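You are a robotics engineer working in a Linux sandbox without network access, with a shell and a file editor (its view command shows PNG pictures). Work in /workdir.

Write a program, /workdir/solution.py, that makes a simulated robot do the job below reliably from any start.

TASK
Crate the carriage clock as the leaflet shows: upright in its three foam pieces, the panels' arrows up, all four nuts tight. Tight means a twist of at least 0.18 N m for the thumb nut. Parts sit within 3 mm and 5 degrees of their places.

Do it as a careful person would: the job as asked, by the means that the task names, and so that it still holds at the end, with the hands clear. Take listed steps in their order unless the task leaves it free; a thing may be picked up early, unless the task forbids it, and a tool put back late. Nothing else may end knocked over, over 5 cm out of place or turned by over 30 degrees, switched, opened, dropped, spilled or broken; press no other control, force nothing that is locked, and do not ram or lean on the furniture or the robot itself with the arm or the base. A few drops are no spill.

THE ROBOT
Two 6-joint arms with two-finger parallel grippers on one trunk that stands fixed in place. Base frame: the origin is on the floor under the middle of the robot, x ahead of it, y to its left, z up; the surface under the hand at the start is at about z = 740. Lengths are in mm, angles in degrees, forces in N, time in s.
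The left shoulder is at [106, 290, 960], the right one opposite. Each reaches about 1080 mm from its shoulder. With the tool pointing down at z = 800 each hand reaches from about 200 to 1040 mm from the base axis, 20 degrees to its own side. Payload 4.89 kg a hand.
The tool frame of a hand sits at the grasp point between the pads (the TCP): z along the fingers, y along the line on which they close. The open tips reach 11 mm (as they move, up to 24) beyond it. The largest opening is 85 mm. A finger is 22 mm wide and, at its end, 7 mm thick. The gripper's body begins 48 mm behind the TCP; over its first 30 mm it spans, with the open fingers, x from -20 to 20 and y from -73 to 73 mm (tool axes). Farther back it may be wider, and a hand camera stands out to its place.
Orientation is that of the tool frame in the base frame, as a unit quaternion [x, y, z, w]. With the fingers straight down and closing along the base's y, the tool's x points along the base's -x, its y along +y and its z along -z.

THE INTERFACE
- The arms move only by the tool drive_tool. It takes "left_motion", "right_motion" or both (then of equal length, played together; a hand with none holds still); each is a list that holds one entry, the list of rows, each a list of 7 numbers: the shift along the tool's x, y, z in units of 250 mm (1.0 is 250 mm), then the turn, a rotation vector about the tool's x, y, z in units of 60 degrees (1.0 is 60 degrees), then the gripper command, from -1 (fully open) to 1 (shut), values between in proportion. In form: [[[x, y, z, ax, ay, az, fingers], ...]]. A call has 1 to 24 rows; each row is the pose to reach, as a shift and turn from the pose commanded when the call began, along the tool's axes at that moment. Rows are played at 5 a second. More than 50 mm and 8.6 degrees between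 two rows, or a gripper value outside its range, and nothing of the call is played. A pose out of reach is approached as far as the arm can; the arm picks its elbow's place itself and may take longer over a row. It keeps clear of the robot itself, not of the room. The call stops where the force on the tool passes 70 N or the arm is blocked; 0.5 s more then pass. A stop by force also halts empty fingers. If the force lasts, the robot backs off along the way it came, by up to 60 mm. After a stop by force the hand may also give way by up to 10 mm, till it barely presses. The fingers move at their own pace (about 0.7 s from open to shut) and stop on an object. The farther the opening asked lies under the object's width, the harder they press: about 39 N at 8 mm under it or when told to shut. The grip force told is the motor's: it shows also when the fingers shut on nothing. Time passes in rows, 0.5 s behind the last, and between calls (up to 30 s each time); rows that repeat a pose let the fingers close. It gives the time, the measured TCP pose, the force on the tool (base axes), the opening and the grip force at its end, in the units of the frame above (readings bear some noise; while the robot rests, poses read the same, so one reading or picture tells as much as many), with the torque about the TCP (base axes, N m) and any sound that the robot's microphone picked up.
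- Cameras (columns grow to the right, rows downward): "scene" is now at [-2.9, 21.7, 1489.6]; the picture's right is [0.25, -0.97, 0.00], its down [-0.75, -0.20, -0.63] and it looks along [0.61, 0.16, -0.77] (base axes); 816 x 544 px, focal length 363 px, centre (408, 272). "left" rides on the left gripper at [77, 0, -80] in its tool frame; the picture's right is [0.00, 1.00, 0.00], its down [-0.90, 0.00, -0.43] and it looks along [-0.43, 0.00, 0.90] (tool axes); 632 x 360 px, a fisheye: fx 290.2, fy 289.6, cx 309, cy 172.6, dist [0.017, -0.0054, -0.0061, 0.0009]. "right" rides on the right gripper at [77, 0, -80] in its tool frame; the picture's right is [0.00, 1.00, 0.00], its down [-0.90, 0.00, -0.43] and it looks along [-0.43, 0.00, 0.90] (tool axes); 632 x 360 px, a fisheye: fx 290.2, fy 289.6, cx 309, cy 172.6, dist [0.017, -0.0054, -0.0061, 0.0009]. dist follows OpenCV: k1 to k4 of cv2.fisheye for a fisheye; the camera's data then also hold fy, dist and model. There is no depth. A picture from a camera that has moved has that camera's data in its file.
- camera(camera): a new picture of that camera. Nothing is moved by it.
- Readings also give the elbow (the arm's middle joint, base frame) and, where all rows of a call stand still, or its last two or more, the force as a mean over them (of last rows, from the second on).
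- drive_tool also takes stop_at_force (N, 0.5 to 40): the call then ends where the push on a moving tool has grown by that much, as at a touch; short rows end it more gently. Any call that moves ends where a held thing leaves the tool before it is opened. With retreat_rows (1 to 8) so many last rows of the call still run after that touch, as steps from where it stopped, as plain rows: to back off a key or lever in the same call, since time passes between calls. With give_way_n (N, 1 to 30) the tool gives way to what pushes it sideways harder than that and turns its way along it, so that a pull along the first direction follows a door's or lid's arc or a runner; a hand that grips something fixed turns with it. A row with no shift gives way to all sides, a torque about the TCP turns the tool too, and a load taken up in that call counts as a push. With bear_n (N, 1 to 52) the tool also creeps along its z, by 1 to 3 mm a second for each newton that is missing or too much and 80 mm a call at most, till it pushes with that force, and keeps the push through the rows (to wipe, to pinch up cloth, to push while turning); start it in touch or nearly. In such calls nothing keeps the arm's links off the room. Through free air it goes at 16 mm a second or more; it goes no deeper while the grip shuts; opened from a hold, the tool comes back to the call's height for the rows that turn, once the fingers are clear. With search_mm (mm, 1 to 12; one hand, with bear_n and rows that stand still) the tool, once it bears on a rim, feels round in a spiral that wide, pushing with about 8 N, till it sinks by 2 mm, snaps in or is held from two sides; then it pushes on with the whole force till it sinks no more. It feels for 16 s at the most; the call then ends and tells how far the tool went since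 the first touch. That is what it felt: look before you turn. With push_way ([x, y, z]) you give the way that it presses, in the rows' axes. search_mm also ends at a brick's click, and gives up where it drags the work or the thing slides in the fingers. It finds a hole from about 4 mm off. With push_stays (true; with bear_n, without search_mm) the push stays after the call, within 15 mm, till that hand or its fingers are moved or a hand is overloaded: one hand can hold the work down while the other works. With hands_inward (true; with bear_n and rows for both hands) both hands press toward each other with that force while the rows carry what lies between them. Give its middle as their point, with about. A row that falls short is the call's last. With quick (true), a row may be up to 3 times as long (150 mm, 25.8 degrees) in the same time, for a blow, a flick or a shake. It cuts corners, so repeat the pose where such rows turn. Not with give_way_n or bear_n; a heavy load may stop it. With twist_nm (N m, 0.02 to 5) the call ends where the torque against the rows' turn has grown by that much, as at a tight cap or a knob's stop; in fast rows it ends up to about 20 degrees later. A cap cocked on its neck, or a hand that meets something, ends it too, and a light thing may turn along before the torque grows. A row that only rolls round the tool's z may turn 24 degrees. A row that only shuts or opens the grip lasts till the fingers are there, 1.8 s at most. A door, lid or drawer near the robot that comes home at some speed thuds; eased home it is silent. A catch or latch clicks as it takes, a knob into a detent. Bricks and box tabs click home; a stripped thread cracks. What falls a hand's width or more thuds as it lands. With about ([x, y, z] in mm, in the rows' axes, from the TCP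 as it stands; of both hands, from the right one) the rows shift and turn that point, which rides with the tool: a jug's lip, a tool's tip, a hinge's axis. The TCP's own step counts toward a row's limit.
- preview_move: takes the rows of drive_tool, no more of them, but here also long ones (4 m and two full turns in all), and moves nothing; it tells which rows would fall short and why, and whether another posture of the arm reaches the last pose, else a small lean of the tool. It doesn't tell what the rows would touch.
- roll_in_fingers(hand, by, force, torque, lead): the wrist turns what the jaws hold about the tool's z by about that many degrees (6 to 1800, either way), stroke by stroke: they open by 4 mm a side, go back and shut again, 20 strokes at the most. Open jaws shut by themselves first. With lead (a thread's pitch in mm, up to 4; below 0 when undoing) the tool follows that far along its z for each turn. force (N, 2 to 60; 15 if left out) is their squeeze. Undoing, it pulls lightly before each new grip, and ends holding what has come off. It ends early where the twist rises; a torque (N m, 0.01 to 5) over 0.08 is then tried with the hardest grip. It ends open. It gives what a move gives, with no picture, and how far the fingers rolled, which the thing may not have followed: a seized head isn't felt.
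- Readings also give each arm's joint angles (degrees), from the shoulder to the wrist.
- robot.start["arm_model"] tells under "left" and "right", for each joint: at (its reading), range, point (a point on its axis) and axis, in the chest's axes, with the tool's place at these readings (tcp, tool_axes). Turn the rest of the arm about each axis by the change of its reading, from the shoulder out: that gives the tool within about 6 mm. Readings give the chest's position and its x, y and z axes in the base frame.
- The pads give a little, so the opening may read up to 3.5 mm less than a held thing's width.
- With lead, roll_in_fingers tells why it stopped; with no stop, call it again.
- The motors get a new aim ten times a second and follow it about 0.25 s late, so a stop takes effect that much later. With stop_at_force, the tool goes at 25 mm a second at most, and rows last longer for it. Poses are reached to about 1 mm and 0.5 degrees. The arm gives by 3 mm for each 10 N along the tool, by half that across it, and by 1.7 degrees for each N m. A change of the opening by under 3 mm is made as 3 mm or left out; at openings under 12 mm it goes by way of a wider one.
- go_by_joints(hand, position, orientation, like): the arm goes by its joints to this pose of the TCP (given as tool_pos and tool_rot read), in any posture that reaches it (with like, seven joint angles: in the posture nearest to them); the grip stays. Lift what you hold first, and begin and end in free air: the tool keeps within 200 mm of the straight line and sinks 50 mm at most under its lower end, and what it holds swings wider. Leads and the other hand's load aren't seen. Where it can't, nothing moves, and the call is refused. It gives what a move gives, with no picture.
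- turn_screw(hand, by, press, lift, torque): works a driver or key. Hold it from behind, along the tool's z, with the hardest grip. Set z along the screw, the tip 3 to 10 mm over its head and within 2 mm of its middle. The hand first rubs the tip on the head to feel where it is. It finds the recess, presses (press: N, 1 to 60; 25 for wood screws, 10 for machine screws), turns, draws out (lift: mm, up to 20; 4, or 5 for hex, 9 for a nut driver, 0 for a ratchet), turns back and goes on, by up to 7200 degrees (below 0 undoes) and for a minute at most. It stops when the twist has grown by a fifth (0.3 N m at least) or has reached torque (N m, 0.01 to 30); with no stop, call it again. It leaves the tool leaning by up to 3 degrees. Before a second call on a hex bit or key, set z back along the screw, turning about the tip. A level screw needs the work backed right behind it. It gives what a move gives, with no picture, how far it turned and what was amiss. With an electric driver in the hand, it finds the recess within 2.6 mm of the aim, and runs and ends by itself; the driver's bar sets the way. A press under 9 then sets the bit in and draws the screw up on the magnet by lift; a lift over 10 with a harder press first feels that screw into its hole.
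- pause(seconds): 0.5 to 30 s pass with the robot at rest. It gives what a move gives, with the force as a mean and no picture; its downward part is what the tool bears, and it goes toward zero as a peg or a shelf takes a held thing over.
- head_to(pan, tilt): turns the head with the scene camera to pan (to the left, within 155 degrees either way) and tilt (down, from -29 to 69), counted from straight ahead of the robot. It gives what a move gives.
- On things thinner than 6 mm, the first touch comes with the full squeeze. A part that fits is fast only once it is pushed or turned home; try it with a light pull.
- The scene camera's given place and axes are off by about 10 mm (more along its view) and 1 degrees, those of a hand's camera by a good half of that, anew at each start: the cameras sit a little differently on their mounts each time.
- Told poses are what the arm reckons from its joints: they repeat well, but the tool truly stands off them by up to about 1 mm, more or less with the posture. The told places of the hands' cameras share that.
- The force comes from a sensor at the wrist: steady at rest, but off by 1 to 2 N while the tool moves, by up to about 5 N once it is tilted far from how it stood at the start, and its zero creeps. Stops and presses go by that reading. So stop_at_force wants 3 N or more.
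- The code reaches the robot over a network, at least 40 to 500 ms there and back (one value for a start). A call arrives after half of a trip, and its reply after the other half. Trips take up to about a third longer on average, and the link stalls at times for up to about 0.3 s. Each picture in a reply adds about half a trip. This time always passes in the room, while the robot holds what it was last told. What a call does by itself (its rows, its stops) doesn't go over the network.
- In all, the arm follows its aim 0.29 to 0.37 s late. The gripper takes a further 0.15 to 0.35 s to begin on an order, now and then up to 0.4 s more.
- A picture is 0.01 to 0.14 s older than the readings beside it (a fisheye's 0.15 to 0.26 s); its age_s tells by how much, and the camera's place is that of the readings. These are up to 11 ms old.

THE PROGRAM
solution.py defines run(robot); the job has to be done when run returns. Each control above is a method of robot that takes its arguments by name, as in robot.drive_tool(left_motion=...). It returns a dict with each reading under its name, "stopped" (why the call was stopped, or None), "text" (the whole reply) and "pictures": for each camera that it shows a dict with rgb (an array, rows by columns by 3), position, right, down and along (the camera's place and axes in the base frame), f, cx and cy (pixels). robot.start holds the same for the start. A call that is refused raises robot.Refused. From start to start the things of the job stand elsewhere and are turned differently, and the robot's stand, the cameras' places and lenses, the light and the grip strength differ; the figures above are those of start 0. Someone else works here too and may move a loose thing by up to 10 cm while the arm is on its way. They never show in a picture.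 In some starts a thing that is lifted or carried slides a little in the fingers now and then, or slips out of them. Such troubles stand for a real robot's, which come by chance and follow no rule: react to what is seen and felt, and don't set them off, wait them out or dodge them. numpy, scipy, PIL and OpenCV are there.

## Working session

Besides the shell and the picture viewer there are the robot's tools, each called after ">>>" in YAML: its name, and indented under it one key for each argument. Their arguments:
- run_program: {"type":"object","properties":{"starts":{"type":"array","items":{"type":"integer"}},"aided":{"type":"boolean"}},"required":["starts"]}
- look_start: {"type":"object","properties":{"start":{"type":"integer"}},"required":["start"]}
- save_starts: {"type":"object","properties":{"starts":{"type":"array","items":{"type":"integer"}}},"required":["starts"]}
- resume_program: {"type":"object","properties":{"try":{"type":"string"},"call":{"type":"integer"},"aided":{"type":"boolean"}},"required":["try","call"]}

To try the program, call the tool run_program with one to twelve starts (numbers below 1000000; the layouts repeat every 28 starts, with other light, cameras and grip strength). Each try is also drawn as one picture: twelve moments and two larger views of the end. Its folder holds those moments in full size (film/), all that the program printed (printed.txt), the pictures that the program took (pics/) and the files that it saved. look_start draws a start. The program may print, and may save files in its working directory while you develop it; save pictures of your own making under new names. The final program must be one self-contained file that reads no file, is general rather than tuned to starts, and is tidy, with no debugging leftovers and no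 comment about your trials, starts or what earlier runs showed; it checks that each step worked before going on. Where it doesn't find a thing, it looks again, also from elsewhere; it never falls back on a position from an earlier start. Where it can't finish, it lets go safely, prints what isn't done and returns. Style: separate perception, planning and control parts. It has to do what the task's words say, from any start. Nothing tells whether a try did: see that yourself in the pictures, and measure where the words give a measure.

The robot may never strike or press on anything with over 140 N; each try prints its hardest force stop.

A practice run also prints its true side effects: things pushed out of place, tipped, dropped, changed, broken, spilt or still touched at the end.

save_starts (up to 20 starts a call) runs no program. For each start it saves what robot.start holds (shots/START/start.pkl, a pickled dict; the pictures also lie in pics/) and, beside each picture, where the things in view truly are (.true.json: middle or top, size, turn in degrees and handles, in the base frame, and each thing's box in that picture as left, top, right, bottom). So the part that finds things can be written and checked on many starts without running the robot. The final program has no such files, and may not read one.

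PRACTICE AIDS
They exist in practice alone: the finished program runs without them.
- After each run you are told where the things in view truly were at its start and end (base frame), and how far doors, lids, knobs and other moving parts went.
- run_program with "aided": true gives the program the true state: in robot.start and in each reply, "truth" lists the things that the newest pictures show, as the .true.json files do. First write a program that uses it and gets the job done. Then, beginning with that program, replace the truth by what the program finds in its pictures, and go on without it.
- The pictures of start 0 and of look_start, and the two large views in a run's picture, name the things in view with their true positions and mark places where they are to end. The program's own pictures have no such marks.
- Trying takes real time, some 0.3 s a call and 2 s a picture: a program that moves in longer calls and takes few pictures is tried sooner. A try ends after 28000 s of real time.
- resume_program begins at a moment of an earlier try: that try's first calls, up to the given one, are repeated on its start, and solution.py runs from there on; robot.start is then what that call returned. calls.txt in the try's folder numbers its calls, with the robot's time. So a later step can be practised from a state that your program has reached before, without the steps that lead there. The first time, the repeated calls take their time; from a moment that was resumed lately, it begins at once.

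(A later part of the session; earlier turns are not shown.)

>>> run_program:
  starts: [0,1,3,5,6,9,12,13,14,17,22,24]

```text
start 0: the program crashed; ended at 3 s after 1 calls; force stops 0; side effects: none; picture: runs/013_start0/film.png
truly, at the start (base frame, mm): crate base middle [577.0, 220.0, 826.0], turned -92.0 degrees; foam cradle middle [486.0, 394.0, 757.0], turned -82.0 degrees; foam collar middle [750.0, 567.0, 767.0], turned 26.0 degrees; foam pad middle [468.0, 590.0, 750.0], turned -173.0 degrees; carriage clock middle [607.0, 412.0, 778.0], turned 23.0 degrees; corner post middle [495.0, -124.0, 769.0], turned 8.0 degrees; side panel middle [424.0, -211.0, 800.0], turned -98.0 degrees; corner post middle [405.0, -45.0, 795.0], turned 71.0 degrees; side panel middle [463.0, -217.0, 800.0], turned -98.0 degrees; corner post middle [411.0, 76.0, 795.0], turned -179.0 degrees; side panel middle [505.0, -238.0, 800.0], turned -98.0 degrees; corner post middle [404.0, 125.0, 795.0], turned 47.0 degrees; side panel middle [543.0, -229.0, 800.0], turned -98.0 degrees; crate top middle [763.0, -153.0, 750.0], turned 86.0 degrees; clamp bar middle [589.0, -14.0, 746.0], turned -87.0 degrees; clamp bar middle [641.0, -5.0, 746.0], turned -90.0 degrees
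truly, at the end (base frame, mm): crate base middle [577.0, 220.0, 826.0], turned -92.0 degrees; foam cradle middle [486.0, 394.0, 757.0], turned -82.0 degrees; foam collar middle [750.0, 567.0, 767.0], turned 26.0 degrees; foam pad middle [468.0, 590.0, 750.0], turned -173.0 degrees; carriage clock middle [607.0, 412.0, 778.0], turned 23.0 degrees; corner post middle [495.0, -124.0, 769.0], turned 8.0 degrees; side panel middle [424.0, -211.0, 800.0], turned -98.0 degrees; corner post middle [405.0, -45.0, 795.0], turned 71.0 degrees; side panel middle [463.0, -217.0, 800.0], turned -98.0 degrees; corner post middle [411.0, 76.0, 795.0], turned -179.0 degrees; side panel middle [505.0, -238.0, 800.0], turned -98.0 degrees; corner post middle [404.0, 125.0, 795.0], turned 47.0 degrees; side panel middle [543.0, -229.0, 800.0], turned -98.0 degrees; crate top middle [763.0, -153.0, 750.0], turned 86.0 degrees; clamp bar middle [589.0, -14.0, 746.0], turned -87.0 degrees; clamp bar middle [641.0, -5.0, 746.0], turned -90.0 degrees
Traceback (most recent call last):
  File "solution.py", line 2342, in run
    try: _run(robot)
         ~~~~^^^^^^^
  File "solution.py", line 2245, in run
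    job.run()
    ~~~~~~~^^
  File "solution.py", line 1947, in run
    self.scene.begin(self.survey())
                     ~~~~~~~~~~~^^
  File "solution.py", line 2006, in survey
    self.link.drive(paths)
    ~~~~~~~~~~~~~~~^^^^^^^
  File "solution.py", line 1820, in drive
    stopped = self.call("drive_tool", **motions, **options)["stopped"]
              ~~~~~~~~~^^^^^^^^^^^^^^^^^^^^^^^^^^^^^^^^^^^^
  File "solution.py", line 2287, in call
    note('   #%d'%NC[0],name[:5],h[0],opts,len(kw.get(h+'_motion',[[]])[0]),'t',r['t'],L(r[h+'_tool_pos']),'F'+L(r[h+'_force']),'w',r[h+'_grip_width'],r[h+'_finger_force'],stop[:150],extra or '',err,'M',r[h+'_ft_torque'])
    ~~~~^^^^^^^^^^^^^^^^^^^^^^^^^^^^^^^^^^^^^^^^^^^^^^^^^^^^^^^^^^^^^^^^^^^^^^^^^^^^^^^^^^^^^^^^^^^^^^^^^^^^^^^^^^^^^^^^^^^^^^^^^^^^^^^^^^^^^^^^^^^^^^^^^^^^^^^^^^^^^^^^^^^^^^^^^^^^^^^^^^^^^^^^^^^^^^^^^^^^^^^^^^^^^^^^^^^^^
  File "solution.py", line 2258, in note
    def note(*a): print(*[round(float(x),2) if isinstance(x,(float,np.floating)) else x for x in a],file=LOG,flush=True)
                  ~~~~~^^^^^^^^^^^^^^^^^^^^^^^^^^^^^^^^^^^^^^^^^^^^^^^^^^^^^^^^^^^^^^^^^^^^^^^^^^^^^^^^^^^^^^^^^^^^^^^^^
TypeError: print() got an unexpected keyword argument 'file'

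During handling of the above exception, another exception occurred:

Traceback (most recent call last):
  File "solution.py", line 2344, in run
    note(traceback.format_exc()); print(traceback.format_exc()[-600:])
    ~~~~^^^^^^^^^^^^^^^^^^^^^^^^
  File "solution.py", line 2258, in note
    def note(*a): print(*[round(float(x),2) if isinstance(x,(float,np.floating)) else x for x in a],file=LOG,flush=True)
                  ~~~~~^^^^^^^^^^^^^^^^^^^^^^^^^^^^^^^^^^^^^^^^^^^^^^^^^^^^^^^^^^^^^^^^^^^^^^^^^^^^^^^^^^^^^^^^^^^^^^^^^
TypeError: print() got an unexpected keyword argument 'file'

start 1: the program crashed; ended at 4 s after 1 calls; force stops 0; side effects: none; picture: runs/013_start1/film.png
truly, at the start (base frame, mm): crate base middle [575.0, 95.0, 826.0], turned -90.0 degrees; foam cradle middle [467.0, 321.0, 757.0], turned -6.0 degrees; foam collar middle [722.0, 471.0, 767.0], turned -30.0 degrees; foam pad middle [481.0, 488.0, 750.0], turned -106.0 degrees; carriage clock middle [621.0, 296.0, 778.0], turned -7.0 degrees; corner post middle [438.0, -110.0, 803.0], turned -83.0 degrees; side panel middle [425.0, -299.0, 800.0], turned -89.0 degrees; corner post middle [447.0, -177.0, 803.0], turned 7.0 degrees; side panel middle [465.0, -298.0, 800.0], turned -89.0 degrees; corner post middle [526.0, -147.0, 803.0], turned -9.0 degrees; side panel middle [505.0, -297.0, 800.0], turned -89.0 degrees; corner post middle [510.0, -30.0, 776.0], turned 1.0 degrees; side panel middle [545.0, -296.0, 800.0], turned -89.0 degrees; crate top middle [696.0, -283.0, 750.0], turned -86.0 degrees; clamp bar middle [580.0, -90.0, 746.0], turned -90.0 degrees; clamp bar middle [638.0, -90.0, 746.0], turned -90.0 degrees
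truly, at the end (base frame, mm): crate base middle [575.0, 95.0, 826.0], turned -90.0 degrees; foam cradle middle [467.0, 321.0, 757.0], turned -6.0 degrees; foam collar middle [722.0, 471.0, 767.0], turned -30.0 degrees; foam pad middle [481.0, 488.0, 750.0], turned -106.0 degrees; carriage clock middle [621.0, 296.0, 778.0], turned -7.0 degrees; corner post middle [438.0, -110.0, 803.0], turned -83.0 degrees; side panel middle [425.0, -299.0, 800.0], turned -89.0 degrees; corner post middle [447.0, -177.0, 803.0], turned 7.0 degrees; side panel middle [465.0, -298.0, 800.0], turned -89.0 degrees; corner post middle [526.0, -147.0, 803.0], turned -9.0 degrees; side panel middle [505.0, -297.0, 800.0], turned -89.0 degrees; corner post middle [510.0, -30.0, 776.0], turned 1.0 degrees; side panel middle [545.0, -296.0, 800.0], turned -89.0 degrees; crate top middle [696.0, -283.0, 750.0], turned -86.0 degrees; clamp bar middle [580.0, -90.0, 746.0], turned -90.0 degrees; clamp bar middle [638.0, -90.0, 746.0], turned -90.0 degrees
Traceback (most recent call last):
  File "solution.py", line 2342, in run
    try: _run(robot)
         ~~~~^^^^^^^
  File "solution.py", line 2245, in run
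    job.run()
    ~~~~~~~^^
  File "solution.py", line 1947, in run
    self.scene.begin(self.survey())
                     ~~~~~~~~~~~^^
  File "solution.py", line 2006, in survey
    self.link.drive(paths)
    ~~~~~~~~~~~~~~~^^^^^^^
  File "solution.py", line 1820, in drive
    stopped = self.call("drive_tool", **motions, **options)["stopped"]
              ~~~~~~~~~^^^^^^^^^^^^^^^^^^^^^^^^^^^^^^^^^^^^
  File "solution.py", line 2287, in call
    note('   #%d'%NC[0],name[:5],h[0],opts,len(kw.get(h+'_motion',[[]])[0]),'t',r['t'],L(r[h+'_tool_pos']),'F'+L(r[h+'_force']),'w',r[h+'_grip_width'],r[h+'_finger_force'],stop[:150],extra or '',err,'M',r[h+'_ft_torque'])
    ~~~~^^^^^^^^^^^^^^^^^^^^^^^^^^^^^^^^^^^^^^^^^^^^^^^^^^^^^^^^^^^^^^^^^^^^^^^^^^^^^^^^^^^^^^^^^^^^^^^^^^^^^^^^^^^^^^^^^^^^^^^^^^^^^^^^^^^^^^^^^^^^^^^^^^^^^^^^^^^^^^^^^^^^^^^^^^^^^^^^^^^^^^^^^^^^^^^^^^^^^^^^^^^^^^^^^^^^^
  File "solution.py", line 2258, in note
    def note(*a): print(*[round(float(x),2) if isinstance(x,(float,np.floating)) else x for x in a],file=LOG,flush=True)
                  ~~~~~^^^^^^^^^^^^^^^^^^^^^^^^^^^^^^^^^^^^^^^^^^^^^^^^^^^^^^^^^^^^^^^^^^^^^^^^^^^^^^^^^^^^^^^^^^^^^^^^^
TypeError: print() got an unexpected keyword argument 'file'

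During handling of the above exception, another exception occurred:

Traceback (most recent call last):
  File "solution.py", line 2344, in run
    note(traceback.format_exc()); print(traceback.format_exc()[-600:])
    ~~~~^^^^^^^^^^^^^^^^^^^^^^^^
  File "solution.py", line 2258, in note
    def note(*a): print(*[round(float(x),2) if isinstance(x,(float,np.floating)) else x for x in a],file=LOG,flush=True)
                  ~~~~~^^^^^^^^^^^^^^^^^^^^^^^^^^^^^^^^^^^^^^^^^^^^^^^^^^^^^^^^^^^^^^^^^^^^^^^^^^^^^^^^^^^^^^^^^^^^^^^^^
TypeError: print() got an unexpected keyword argument 'file'

start 3: the program crashed; ended at 3 s after 1 calls; force stops 0; side effects: none; picture: runs/013_start3/film.png
truly, at the start (base frame, mm): crate base middle [675.0, 145.0, 826.0], turned -90.0 degrees; foam cradle middle [579.0, 382.0, 757.0], turned -5.0 degrees; foam collar middle [752.0, 526.0, 767.0], turned 3.0 degrees; foam pad middle [590.0, 572.0, 750.0], turned -90.0 degrees; carriage clock middle [702.0, 397.0, 778.0], turned 95.0 degrees; corner post middle [523.0, 84.0, 755.0], turned -167.0 degrees; side panel middle [554.0, -246.0, 800.0], turned -108.0 degrees; corner post middle [494.0, -165.0, 755.0], turned 166.0 degrees; side panel middle [588.0, -258.0, 800.0], turned -108.0 degrees; corner post middle [594.0, -80.0, 803.0], turned 22.0 degrees; side panel middle [626.0, -270.0, 800.0], turned -108.0 degrees; corner post middle [597.0, -5.0, 803.0], turned -169.0 degrees; side panel middle [664.0, -283.0, 800.0], turned -108.0 degrees; crate top middle [863.0, -238.0, 750.0], turned 1.0 degrees; clamp bar middle [672.0, -67.0, 746.0], turned -88.0 degrees; clamp bar middle [750.0, -42.0, 746.0], turned -93.0 degrees
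truly, at the end (base frame, mm): crate base middle [675.0, 145.0, 826.0], turned -90.0 degrees; foam cradle middle [579.0, 382.0, 757.0], turned -5.0 degrees; foam collar middle [752.0, 526.0, 767.0], turned 3.0 degrees; foam pad middle [590.0, 572.0, 750.0], turned -90.0 degrees; carriage clock middle [702.0, 397.0, 778.0], turned 95.0 degrees; corner post middle [523.0, 84.0, 755.0], turned -167.0 degrees; side panel middle [554.0, -246.0, 800.0], turned -108.0 degrees; corner post middle [494.0, -165.0, 755.0], turned 166.0 degrees; side panel middle [588.0, -258.0, 800.0], turned -108.0 degrees; corner post middle [594.0, -80.0, 803.0], turned 22.0 degrees; side panel middle [626.0, -270.0, 800.0], turned -108.0 degrees; corner post middle [597.0, -5.0, 803.0], turned -169.0 degrees; side panel middle [664.0, -283.0, 800.0], turned -108.0 degrees; crate top middle [863.0, -238.0, 750.0], turned 1.0 degrees; clamp bar middle [672.0, -67.0, 746.0], turned -88.0 degrees; clamp bar middle [750.0, -42.0, 746.0], turned -93.0 degrees
Traceback (most recent call last):
  File "solution.py", line 2342, in run
    try: _run(robot)
         ~~~~^^^^^^^
  File "solution.py", line 2245, in run
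    job.run()
    ~~~~~~~^^
  File "solution.py", line 1947, in run
    self.scene.begin(self.survey())
                     ~~~~~~~~~~~^^
  File "solution.py", line 2006, in survey
    self.link.drive(paths)
    ~~~~~~~~~~~~~~~^^^^^^^
  File "solution.py", line 1820, in drive
    stopped = self.call("drive_tool", **motions, **options)["stopped"]
              ~~~~~~~~~^^^^^^^^^^^^^^^^^^^^^^^^^^^^^^^^^^^^
  File "solution.py", line 2287, in call
    note('   #%d'%NC[0],name[:5],h[0],opts,len(kw.get(h+'_motion',[[]])[0]),'t',r['t'],L(r[h+'_tool_pos']),'F'+L(r[h+'_force']),'w',r[h+'_grip_width'],r[h+'_finger_force'],stop[:150],extra or '',err,'M',r[h+'_ft_torque'])
    ~~~~^^^^^^^^^^^^^^^^^^^^^^^^^^^^^^^^^^^^^^^^^^^^^^^^^^^^^^^^^^^^^^^^^^^^^^^^^^^^^^^^^^^^^^^^^^^^^^^^^^^^^^^^^^^^^^^^^^^^^^^^^^^^^^^^^^^^^^^^^^^^^^^^^^^^^^^^^^^^^^^^^^^^^^^^^^^^^^^^^^^^^^^^^^^^^^^^^^^^^^^^^^^^^^^^^^^^^
  File "solution.py", line 2258, in note
    def note(*a): print(*[round(float(x),2) if isinstance(x,(float,np.floating)) else x for x in a],file=LOG,flush=True)
                  ~~~~~^^^^^^^^^^^^^^^^^^^^^^^^^^^^^^^^^^^^^^^^^^^^^^^^^^^^^^^^^^^^^^^^^^^^^^^^^^^^^^^^^^^^^^^^^^^^^^^^^
TypeError: print() got an unexpected keyword argument 'file'

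During handling of the above exception, another exception occurred:

Traceback (most recent call last):
  File "solution.py", line 2344, in run
    note(traceback.format_exc()); print(traceback.format_exc()[-600:])
    ~~~~^^^^^^^^^^^^^^^^^^^^^^^^
  File "solution.py", line 2258, in note
    def note(*a): print(*[round(float(x),2) if isinstance(x,(float,np.floating)) else x for x in a],file=LOG,flush=True)
                  ~~~~~^^^^^^^^^^^^^^^^^^^^^^^^^^^^^^^^^^^^^^^^^^^^^^^^^^^^^^^^^^^^^^^^^^^^^^^^^^^^^^^^^^^^^^^^^^^^^^^^^
TypeError: print() got an unexpected keyword argument 'file'

start 5: the program crashed; ended at 3 s after 1 calls; force stops 0; side effects: none; picture: runs/013_start5/film.png
truly, at the start (base frame, mm): crate base middle [575.0, 195.0, 826.0], turned -90.0 degrees; foam cradle middle [509.0, 374.0, 757.0], turned 107.0 degrees; foam collar middle [730.0, 551.0, 767.0], turned -88.0 degrees; foam pad middle [538.0, 553.0, 750.0], turned 7.0 degrees; carriage clock middle [634.0, 370.0, 778.0], turned 168.0 degrees; corner post middle [441.0, 13.0, 803.0], turned -96.0 degrees; side panel middle [433.0, -194.0, 800.0], turned -92.0 degrees; corner post middle [475.0, 72.0, 795.0], turned -39.0 degrees; side panel middle [473.0, -195.0, 800.0], turned -92.0 degrees; corner post middle [634.0, -189.0, 795.0], turned 123.0 degrees; side panel middle [513.0, -197.0, 800.0], turned -92.0 degrees; corner post middle [518.0, -19.0, 803.0], turned -88.0 degrees; side panel middle [553.0, -198.0, 800.0], turned -92.0 degrees; crate top middle [773.0, -147.0, 750.0], turned -102.0 degrees; clamp bar middle [591.0, -14.0, 746.0], turned -87.0 degrees; clamp bar middle [638.0, 10.0, 746.0], turned -90.0 degrees
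truly, at the end (base frame, mm): crate base middle [575.0, 195.0, 826.0], turned -90.0 degrees; foam cradle middle [509.0, 374.0, 757.0], turned 107.0 degrees; foam collar middle [730.0, 551.0, 767.0], turned -88.0 degrees; foam pad middle [538.0, 553.0, 750.0], turned 7.0 degrees; carriage clock middle [634.0, 370.0, 778.0], turned 168.0 degrees; corner post middle [441.0, 13.0, 803.0], turned -96.0 degrees; side panel middle [433.0, -194.0, 800.0], turned -92.0 degrees; corner post middle [475.0, 72.0, 795.0], turned -39.0 degrees; side panel middle [473.0, -195.0, 800.0], turned -92.0 degrees; corner post middle [634.0, -189.0, 795.0], turned 123.0 degrees; side panel middle [513.0, -197.0, 800.0], turned -92.0 degrees; corner post middle [518.0, -19.0, 803.0], turned -88.0 degrees; side panel middle [553.0, -198.0, 800.0], turned -92.0 degrees; crate top middle [773.0, -147.0, 750.0], turned -102.0 degrees; clamp bar middle [591.0, -14.0, 746.0], turned -87.0 degrees; clamp bar middle [638.0, 10.0, 746.0], turned -90.0 degrees
Traceback (most recent call last):
  File "solution.py", line 2342, in run
    try: _run(robot)
         ~~~~^^^^^^^
  File "solution.py", line 2245, in run
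    job.run()
    ~~~~~~~^^
  File "solution.py", line 1947, in run
    self.scene.begin(self.survey())
                     ~~~~~~~~~~~^^
  File "solution.py", line 2006, in survey
    self.link.drive(paths)
    ~~~~~~~~~~~~~~~^^^^^^^
  File "solution.py", line 1820, in drive
    stopped = self.call("drive_tool", **motions, **options)["stopped"]
              ~~~~~~~~~^^^^^^^^^^^^^^^^^^^^^^^^^^^^^^^^^^^^
  File "solution.py", line 2287, in call
    note('   #%d'%NC[0],name[:5],h[0],opts,len(kw.get(h+'_motion',[[]])[0]),'t',r['t'],L(r[h+'_tool_pos']),'F'+L(r[h+'_force']),'w',r[h+'_grip_width'],r[h+'_finger_force'],stop[:150],extra or '',err,'M',r[h+'_ft_torque'])
    ~~~~^^^^^^^^^^^^^^^^^^^^^^^^^^^^^^^^^^^^^^^^^^^^^^^^^^^^^^^^^^^^^^^^^^^^^^^^^^^^^^^^^^^^^^^^^^^^^^^^^^^^^^^^^^^^^^^^^^^^^^^^^^^^^^^^^^^^^^^^^^^^^^^^^^^^^^^^^^^^^^^^^^^^^^^^^^^^^^^^^^^^^^^^^^^^^^^^^^^^^^^^^^^^^^^^^^^^^
  File "solution.py", line 2258, in note
    def note(*a): print(*[round(float(x),2) if isinstance(x,(float,np.floating)) else x for x in a],file=LOG,flush=True)
                  ~~~~~^^^^^^^^^^^^^^^^^^^^^^^^^^^^^^^^^^^^^^^^^^^^^^^^^^^^^^^^^^^^^^^^^^^^^^^^^^^^^^^^^^^^^^^^^^^^^^^^^
TypeError: print() got an unexpected keyword argument 'file'

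During handling of the above exception, another exception occurred:

Traceback (most recent call last):
  File "solution.py", line 2344, in run
    note(traceback.format_exc()); print(traceback.format_exc()[-600:])
    ~~~~^^^^^^^^^^^^^^^^^^^^^^^^
  File "solution.py", line 2258, in note
    def note(*a): print(*[round(float(x),2) if isinstance(x,(float,np.floating)) else x for x in a],file=LOG,flush=True)
                  ~~~~~^^^^^^^^^^^^^^^^^^^^^^^^^^^^^^^^^^^^^^^^^^^^^^^^^^^^^^^^^^^^^^^^^^^^^^^^^^^^^^^^^^^^^^^^^^^^^^^^^
TypeError: print() got an unexpected keyword argument 'file'

start 6: the program crashed; ended at 3 s after 1 calls; force stops 0; side effects: none; picture: runs/013_start6/film.png
truly, at the start (base frame, mm): crate base middle [725.0, 45.0, 826.0], turned -90.0 degrees; foam cradle middle [722.0, 225.0, 757.0], turned -91.0 degrees; foam collar middle [913.0, 362.0, 767.0], turned 85.0 degrees; foam pad middle [631.0, 384.0, 750.0], turned -90.0 degrees; carriage clock middle [760.0, 479.0, 778.0], turned 18.0 degrees; corner post middle [588.0, 127.0, 795.0], turned -11.0 degrees; side panel middle [591.0, -392.0, 800.0], turned -78.0 degrees; corner post middle [580.0, 57.0, 795.0], turned -166.0 degrees; side panel middle [630.0, -383.0, 800.0], turned -78.0 degrees; corner post middle [652.0, -189.0, 803.0], turned 98.0 degrees; side panel middle [669.0, -375.0, 800.0], turned -78.0 degrees; corner post middle [692.0, -69.0, 777.0], turned -90.0 degrees; side panel middle [708.0, -367.0, 800.0], turned -78.0 degrees; crate top middle [855.0, -332.0, 750.0], turned -94.0 degrees; clamp bar middle [730.0, -140.0, 746.0], turned -90.0 degrees; clamp bar middle [788.0, -140.0, 746.0], turned -90.0 degrees
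truly, at the end (base frame, mm): crate base middle [725.0, 45.0, 826.0], turned -90.0 degrees; foam cradle middle [722.0, 225.0, 757.0], turned -91.0 degrees; foam collar middle [913.0, 362.0, 767.0], turned 85.0 degrees; foam pad middle [631.0, 384.0, 750.0], turned -90.0 degrees; carriage clock middle [760.0, 479.0, 778.0], turned 18.0 degrees; corner post middle [588.0, 127.0, 795.0], turned -11.0 degrees; side panel middle [591.0, -392.0, 800.0], turned -78.0 degrees; corner post middle [580.0, 57.0, 795.0], turned -166.0 degrees; side panel middle [630.0, -383.0, 800.0], turned -78.0 degrees; corner post middle [652.0, -189.0, 803.0], turned 98.0 degrees; side panel middle [669.0, -375.0, 800.0], turned -78.0 degrees; corner post middle [692.0, -69.0, 777.0], turned -90.0 degrees; side panel middle [708.0, -367.0, 800.0], turned -78.0 degrees; crate top middle [855.0, -332.0, 750.0], turned -94.0 degrees; clamp bar middle [730.0, -140.0, 746.0], turned -90.0 degrees; clamp bar middle [788.0, -140.0, 746.0], turned -90.0 degrees
Traceback (most recent call last):
  File "solution.py", line 2342, in run
    try: _run(robot)
         ~~~~^^^^^^^
  File "solution.py", line 2245, in run
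    job.run()
    ~~~~~~~^^
  File "solution.py", line 1947, in run
    self.scene.begin(self.survey())
                     ~~~~~~~~~~~^^
  File "solution.py", line 2006, in survey
    self.link.drive(paths)
    ~~~~~~~~~~~~~~~^^^^^^^
  File "solution.py", line 1820, in drive
    stopped = self.call("drive_tool", **motions, **options)["stopped"]
              ~~~~~~~~~^^^^^^^^^^^^^^^^^^^^^^^^^^^^^^^^^^^^
  File "solution.py", line 2287, in call
    note('   #%d'%NC[0],name[:5],h[0],opts,len(kw.get(h+'_motion',[[]])[0]),'t',r['t'],L(r[h+'_tool_pos']),'F'+L(r[h+'_force']),'w',r[h+'_grip_width'],r[h+'_finger_force'],stop[:150],extra or '',err,'M',r[h+'_ft_torque'])
    ~~~~^^^^^^^^^^^^^^^^^^^^^^^^^^^^^^^^^^^^^^^^^^^^^^^^^^^^^^^^^^^^^^^^^^^^^^^^^^^^^^^^^^^^^^^^^^^^^^^^^^^^^^^^^^^^^^^^^^^^^^^^^^^^^^^^^^^^^^^^^^^^^^^^^^^^^^^^^^^^^^^^^^^^^^^^^^^^^^^^^^^^^^^^^^^^^^^^^^^^^^^^^^^^^^^^^^^^^
  File "solution.py", line 2258, in note
    def note(*a): print(*[round(float(x),2) if isinstance(x,(float,np.floating)) else x for x in a],file=LOG,flush=True)
                  ~~~~~^^^^^^^^^^^^^^^^^^^^^^^^^^^^^^^^^^^^^^^^^^^^^^^^^^^^^^^^^^^^^^^^^^^^^^^^^^^^^^^^^^^^^^^^^^^^^^^^^
TypeError: print() got an unexpected keyword argument 'file'

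During handling of the above exception, another exception occurred:

Traceback (most recent call last):
  File "solution.py", line 2344, in run
    note(traceback.format_exc()); print(traceback.format_exc()[-600:])
    ~~~~^^^^^^^^^^^^^^^^^^^^^^^^
  File "solution.py", line 2258, in note
    def note(*a): print(*[round(float(x),2) if isinstance(x,(float,np.floating)) else x for x in a],file=LOG,flush=True)
                  ~~~~~^^^^^^^^^^^^^^^^^^^^^^^^^^^^^^^^^^^^^^^^^^^^^^^^^^^^^^^^^^^^^^^^^^^^^^^^^^^^^^^^^^^^^^^^^^^^^^^^^
TypeError: print() got an unexpected keyword argument 'file'

start 9: the program crashed; ended at 3 s after 1 calls; force stops 0; side effects: none; picture: runs/013_start9/film.png
truly, at the start (base frame, mm): crate base middle [575.0, 95.0, 826.0], turned -90.0 degrees; foam cradle middle [499.0, 301.0, 757.0], turned -168.0 degrees; foam collar middle [772.0, 497.0, 767.0], turned 70.0 degrees; foam pad middle [495.0, 519.0, 750.0], turned 176.0 degrees; carriage clock middle [633.0, 288.0, 778.0], turned 122.0 degrees; corner post middle [639.0, -220.0, 795.0], turned -9.0 degrees; side panel middle [450.0, -319.0, 800.0], turned -85.0 degrees; corner post middle [404.0, -51.0, 795.0], turned 153.0 degrees; side panel middle [489.0, -316.0, 800.0], turned -85.0 degrees; corner post middle [503.0, -121.0, 803.0], turned -50.0 degrees; side panel middle [529.0, -313.0, 800.0], turned -85.0 degrees; corner post middle [500.0, -29.0, 795.0], turned 106.0 degrees; side panel middle [569.0, -310.0, 800.0], turned -85.0 degrees; crate top middle [761.0, -280.0, 750.0], turned -3.0 degrees; clamp bar middle [591.0, -93.0, 746.0], turned -88.0 degrees; clamp bar middle [638.0, -90.0, 746.0], turned -90.0 degrees
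truly, at the end (base frame, mm): crate base middle [575.0, 95.0, 826.0], turned -90.0 degrees; foam cradle middle [499.0, 301.0, 757.0], turned -168.0 degrees; foam collar middle [772.0, 497.0, 767.0], turned 70.0 degrees; foam pad middle [495.0, 519.0, 750.0], turned 176.0 degrees; carriage clock middle [633.0, 288.0, 778.0], turned 122.0 degrees; corner post middle [639.0, -220.0, 795.0], turned -9.0 degrees; side panel middle [450.0, -319.0, 800.0], turned -85.0 degrees; corner post middle [404.0, -51.0, 795.0], turned 153.0 degrees; side panel middle [489.0, -316.0, 800.0], turned -85.0 degrees; corner post middle [503.0, -121.0, 803.0], turned -50.0 degrees; side panel middle [529.0, -313.0, 800.0], turned -85.0 degrees; corner post middle [500.0, -29.0, 795.0], turned 106.0 degrees; side panel middle [569.0, -310.0, 800.0], turned -85.0 degrees; crate top middle [761.0, -280.0, 750.0], turned -3.0 degrees; clamp bar middle [591.0, -93.0, 746.0], turned -88.0 degrees; clamp bar middle [638.0, -90.0, 746.0], turned -90.0 degrees
Traceback (most recent call last):
  File "solution.py", line 2342, in run
    try: _run(robot)
         ~~~~^^^^^^^
  File "solution.py", line 2245, in run
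    job.run()
    ~~~~~~~^^
  File "solution.py", line 1947, in run
    self.scene.begin(self.survey())
                     ~~~~~~~~~~~^^
  File "solution.py", line 2006, in survey
    self.link.drive(paths)
    ~~~~~~~~~~~~~~~^^^^^^^
  File "solution.py", line 1820, in drive
    stopped = self.call("drive_tool", **motions, **options)["stopped"]
              ~~~~~~~~~^^^^^^^^^^^^^^^^^^^^^^^^^^^^^^^^^^^^
  File "solution.py", line 2287, in call
    note('   #%d'%NC[0],name[:5],h[0],opts,len(kw.get(h+'_motion',[[]])[0]),'t',r['t'],L(r[h+'_tool_pos']),'F'+L(r[h+'_force']),'w',r[h+'_grip_width'],r[h+'_finger_force'],stop[:150],extra or '',err,'M',r[h+'_ft_torque'])
    ~~~~^^^^^^^^^^^^^^^^^^^^^^^^^^^^^^^^^^^^^^^^^^^^^^^^^^^^^^^^^^^^^^^^^^^^^^^^^^^^^^^^^^^^^^^^^^^^^^^^^^^^^^^^^^^^^^^^^^^^^^^^^^^^^^^^^^^^^^^^^^^^^^^^^^^^^^^^^^^^^^^^^^^^^^^^^^^^^^^^^^^^^^^^^^^^^^^^^^^^^^^^^^^^^^^^^^^^^
  File "solution.py", line 2258, in note
    def note(*a): print(*[round(float(x),2) if isinstance(x,(float,np.floating)) else x for x in a],file=LOG,flush=True)
                  ~~~~~^^^^^^^^^^^^^^^^^^^^^^^^^^^^^^^^^^^^^^^^^^^^^^^^^^^^^^^^^^^^^^^^^^^^^^^^^^^^^^^^^^^^^^^^^^^^^^^^^
TypeError: print() got an unexpected keyword argument 'file'

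During handling of the above exception, another exception occurred:

Traceback (most recent call last):
  File "solution.py", line 2344, in run
    note(traceback.format_exc()); print(traceback.format_exc()[-600:])
    ~~~~^^^^^^^^^^^^^^^^^^^^^^^^
  File "solution.py", line 2258, in note
    def note(*a): print(*[round(float(x),2) if isinstance(x,(float,np.floating)) else x for x in a],file=LOG,flush=True)
                  ~~~~~^^^^^^^^^^^^^^^^^^^^^^^^^^^^^^^^^^^^^^^^^^^^^^^^^^^^^^^^^^^^^^^^^^^^^^^^^^^^^^^^^^^^^^^^^^^^^^^^^
TypeError: print() got an unexpected keyword argument 'file'

start 12: the program crashed; ended at 4 s after 1 calls; force stops 0; side effects: none; picture: runs/013_start12/film.png
truly, at the start (base frame, mm): crate base middle [625.0, 45.0, 826.0], turned -90.0 degrees; foam cradle middle [550.0, 251.0, 757.0], turned -93.0 degrees; foam collar middle [775.0, 464.0, 767.0], turned -5.0 degrees; foam pad middle [552.0, 413.0, 750.0], turned -98.0 degrees; carriage clock middle [668.0, 267.0, 778.0], turned 160.0 degrees; corner post middle [471.0, -136.0, 803.0], turned -86.0 degrees; side panel middle [496.0, -352.0, 800.0], turned -88.0 degrees; corner post middle [476.0, -203.0, 803.0], turned 4.0 degrees; side panel middle [536.0, -350.0, 800.0], turned -88.0 degrees; corner post middle [544.0, -199.0, 803.0], turned 94.0 degrees; side panel middle [576.0, -349.0, 800.0], turned -88.0 degrees; corner post middle [535.0, -75.0, 795.0], turned -72.0 degrees; side panel middle [616.0, -348.0, 800.0], turned -88.0 degrees; crate top middle [743.0, -315.0, 750.0], turned -90.0 degrees; clamp bar middle [612.0, -151.0, 746.0], turned -90.0 degrees; clamp bar middle [688.0, -140.0, 746.0], turned -90.0 degrees
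truly, at the end (base frame, mm): crate base middle [625.0, 45.0, 826.0], turned -90.0 degrees; foam cradle middle [550.0, 251.0, 757.0], turned -93.0 degrees; foam collar middle [775.0, 464.0, 767.0], turned -5.0 degrees; foam pad middle [552.0, 413.0, 750.0], turned -98.0 degrees; carriage clock middle [668.0, 267.0, 778.0], turned 160.0 degrees; corner post middle [471.0, -136.0, 803.0], turned -86.0 degrees; side panel middle [496.0, -352.0, 800.0], turned -88.0 degrees; corner post middle [476.0, -203.0, 803.0], turned 4.0 degrees; side panel middle [536.0, -350.0, 800.0], turned -88.0 degrees; corner post middle [544.0, -199.0, 803.0], turned 94.0 degrees; side panel middle [576.0, -349.0, 800.0], turned -88.0 degrees; corner post middle [535.0, -75.0, 795.0], turned -72.0 degrees; side panel middle [616.0, -348.0, 800.0], turned -88.0 degrees; crate top middle [743.0, -315.0, 750.0], turned -90.0 degrees; clamp bar middle [612.0, -151.0, 746.0], turned -90.0 degrees; clamp bar middle [688.0, -140.0, 746.0], turned -90.0 degrees
Traceback (most recent call last):
  File "solution.py", line 2342, in run
    try: _run(robot)
         ~~~~^^^^^^^
  File "solution.py", line 2245, in run
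    job.run()
    ~~~~~~~^^
  File "solution.py", line 1947, in run
    self.scene.begin(self.survey())
                     ~~~~~~~~~~~^^
  File "solution.py", line 2006, in survey
    self.link.drive(paths)
    ~~~~~~~~~~~~~~~^^^^^^^
  File "solution.py", line 1820, in drive
    stopped = self.call("drive_tool", **motions, **options)["stopped"]
              ~~~~~~~~~^^^^^^^^^^^^^^^^^^^^^^^^^^^^^^^^^^^^
  File "solution.py", line 2287, in call
    note('   #%d'%NC[0],name[:5],h[0],opts,len(kw.get(h+'_motion',[[]])[0]),'t',r['t'],L(r[h+'_tool_pos']),'F'+L(r[h+'_force']),'w',r[h+'_grip_width'],r[h+'_finger_force'],stop[:150],extra or '',err,'M',r[h+'_ft_torque'])
    ~~~~^^^^^^^^^^^^^^^^^^^^^^^^^^^^^^^^^^^^^^^^^^^^^^^^^^^^^^^^^^^^^^^^^^^^^^^^^^^^^^^^^^^^^^^^^^^^^^^^^^^^^^^^^^^^^^^^^^^^^^^^^^^^^^^^^^^^^^^^^^^^^^^^^^^^^^^^^^^^^^^^^^^^^^^^^^^^^^^^^^^^^^^^^^^^^^^^^^^^^^^^^^^^^^^^^^^^^
  File "solution.py", line 2258, in note
    def note(*a): print(*[round(float(x),2) if isinstance(x,(float,np.floating)) else x for x in a],file=LOG,flush=True)
                  ~~~~~^^^^^^^^^^^^^^^^^^^^^^^^^^^^^^^^^^^^^^^^^^^^^^^^^^^^^^^^^^^^^^^^^^^^^^^^^^^^^^^^^^^^^^^^^^^^^^^^^
TypeError: print() got an unexpected keyword argument 'file'

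During handling of the above exception, another exception occurred:

Traceback (most recent call last):
  File "solution.py", line 2344, in run
    note(traceback.format_exc()); print(traceback.format_exc()[-600:])
    ~~~~^^^^^^^^^^^^^^^^^^^^^^^^
  File "solution.py", line 2258, in note
    def note(*a): print(*[round(float(x),2) if isinstance(x,(float,np.floating)) else x for x in a],file=LOG,flush=True)
                  ~~~~~^^^^^^^^^^^^^^^^^^^^^^^^^^^^^^^^^^^^^^^^^^^^^^^^^^^^^^^^^^^^^^^^^^^^^^^^^^^^^^^^^^^^^^^^^^^^^^^^^
TypeError: print() got an unexpected keyword argument 'file'

start 13: the program crashed; ended at 3 s after 1 calls; force stops 0; side effects: none; picture: runs/013_start13/film.png
truly, at the start (base frame, mm): crate base middle [675.0, 145.0, 826.0], turned -90.0 degrees; foam cradle middle [568.0, 329.0, 757.0], turned 112.0 degrees; foam collar middle [863.0, 481.0, 767.0], turned 162.0 degrees; foam pad middle [594.0, 527.0, 750.0], turned -6.0 degrees; carriage clock middle [713.0, 336.0, 778.0], turned 122.0 degrees; corner post middle [557.0, -33.0, 803.0], turned -90.0 degrees; side panel middle [547.0, -226.0, 800.0], turned -93.0 degrees; corner post middle [720.0, -180.0, 795.0], turned -103.0 degrees; side panel middle [587.0, -228.0, 800.0], turned -93.0 degrees; corner post middle [625.0, -102.0, 803.0], turned 90.0 degrees; side panel middle [627.0, -230.0, 800.0], turned -93.0 degrees; corner post middle [625.0, -34.0, 803.0], turned 180.0 degrees; side panel middle [667.0, -231.0, 800.0], turned -93.0 degrees; crate top middle [870.0, -200.0, 750.0], turned -165.0 degrees; clamp bar middle [692.0, -49.0, 746.0], turned -86.0 degrees; clamp bar middle [738.0, -40.0, 746.0], turned -90.0 degrees
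truly, at the end (base frame, mm): crate base middle [675.0, 145.0, 826.0], turned -90.0 degrees; foam cradle middle [568.0, 329.0, 757.0], turned 112.0 degrees; foam collar middle [863.0, 481.0, 767.0], turned 162.0 degrees; foam pad middle [594.0, 527.0, 750.0], turned -6.0 degrees; carriage clock middle [713.0, 336.0, 778.0], turned 122.0 degrees; corner post middle [557.0, -33.0, 803.0], turned -90.0 degrees; side panel middle [547.0, -226.0, 800.0], turned -93.0 degrees; corner post middle [720.0, -180.0, 795.0], turned -103.0 degrees; side panel middle [587.0, -228.0, 800.0], turned -93.0 degrees; corner post middle [625.0, -102.0, 803.0], turned 90.0 degrees; side panel middle [627.0, -230.0, 800.0], turned -93.0 degrees; corner post middle [625.0, -34.0, 803.0], turned 180.0 degrees; side panel middle [667.0, -231.0, 800.0], turned -93.0 degrees; crate top middle [870.0, -200.0, 750.0], turned -165.0 degrees; clamp bar middle [692.0, -49.0, 746.0], turned -86.0 degrees; clamp bar middle [738.0, -40.0, 746.0], turned -90.0 degrees
Traceback (most recent call last):
  File "solution.py", line 2342, in run
    try: _run(robot)
         ~~~~^^^^^^^
  File "solution.py", line 2245, in run
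    job.run()
    ~~~~~~~^^
  File "solution.py", line 1947, in run
    self.scene.begin(self.survey())
                     ~~~~~~~~~~~^^
  File "solution.py", line 2006, in survey
    self.link.drive(paths)
    ~~~~~~~~~~~~~~~^^^^^^^
  File "solution.py", line 1820, in drive
    stopped = self.call("drive_tool", **motions, **options)["stopped"]
              ~~~~~~~~~^^^^^^^^^^^^^^^^^^^^^^^^^^^^^^^^^^^^
  File "solution.py", line 2287, in call
    note('   #%d'%NC[0],name[:5],h[0],opts,len(kw.get(h+'_motion',[[]])[0]),'t',r['t'],L(r[h+'_tool_pos']),'F'+L(r[h+'_force']),'w',r[h+'_grip_width'],r[h+'_finger_force'],stop[:150],extra or '',err,'M',r[h+'_ft_torque'])
    ~~~~^^^^^^^^^^^^^^^^^^^^^^^^^^^^^^^^^^^^^^^^^^^^^^^^^^^^^^^^^^^^^^^^^^^^^^^^^^^^^^^^^^^^^^^^^^^^^^^^^^^^^^^^^^^^^^^^^^^^^^^^^^^^^^^^^^^^^^^^^^^^^^^^^^^^^^^^^^^^^^^^^^^^^^^^^^^^^^^^^^^^^^^^^^^^^^^^^^^^^^^^^^^^^^^^^^^^^
  File "solution.py", line 2258, in note
    def note(*a): print(*[round(float(x),2) if isinstance(x,(float,np.floating)) else x for x in a],file=LOG,flush=True)
                  ~~~~~^^^^^^^^^^^^^^^^^^^^^^^^^^^^^^^^^^^^^^^^^^^^^^^^^^^^^^^^^^^^^^^^^^^^^^^^^^^^^^^^^^^^^^^^^^^^^^^^^
TypeError: print() got an unexpected keyword argument 'file'

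During handling of the above exception, another exception occurred:

Traceback (most recent call last):
  File "solution.py", line 2344, in run
    note(traceback.format_exc()); print(traceback.format_exc()[-600:])
    ~~~~^^^^^^^^^^^^^^^^^^^^^^^^
  File "solution.py", line 2258, in note
    def note(*a): print(*[round(float(x),2) if isinstance(x,(float,np.floating)) else x for x in a],file=LOG,flush=True)
                  ~~~~~^^^^^^^^^^^^^^^^^^^^^^^^^^^^^^^^^^^^^^^^^^^^^^^^^^^^^^^^^^^^^^^^^^^^^^^^^^^^^^^^^^^^^^^^^^^^^^^^^
TypeError: print() got an unexpected keyword argument 'file'

start 14: the program crashed; ended at 4 s after 1 calls; force stops 0; side effects: none; picture: runs/013_start14/film.png
truly, at the start (base frame, mm): crate base middle [725.0, 95.0, 826.0], turned -90.0 degrees; foam cradle middle [640.0, 300.0, 757.0], turned -90.0 degrees; foam collar middle [792.0, 466.0, 767.0], turned -6.0 degrees; foam pad middle [630.0, 481.0, 750.0], turned -85.0 degrees; carriage clock middle [913.0, 432.0, 778.0], turned -1.0 degrees; corner post middle [555.0, -59.0, 795.0], turned -176.0 degrees; side panel middle [592.0, -311.0, 800.0], turned -98.0 degrees; corner post middle [785.0, -284.0, 795.0], turned -86.0 degrees; side panel middle [628.0, -322.0, 800.0], turned -98.0 degrees; corner post middle [667.0, -226.0, 769.0], turned 82.0 degrees; side panel middle [671.0, -323.0, 800.0], turned -98.0 degrees; corner post middle [610.0, 18.0, 763.0], turned -12.0 degrees; side panel middle [711.0, -327.0, 800.0], turned -98.0 degrees; crate top middle [915.0, -239.0, 750.0], turned -172.0 degrees; clamp bar middle [733.0, -95.0, 746.0], turned -85.0 degrees; clamp bar middle [788.0, -90.0, 746.0], turned -90.0 degrees
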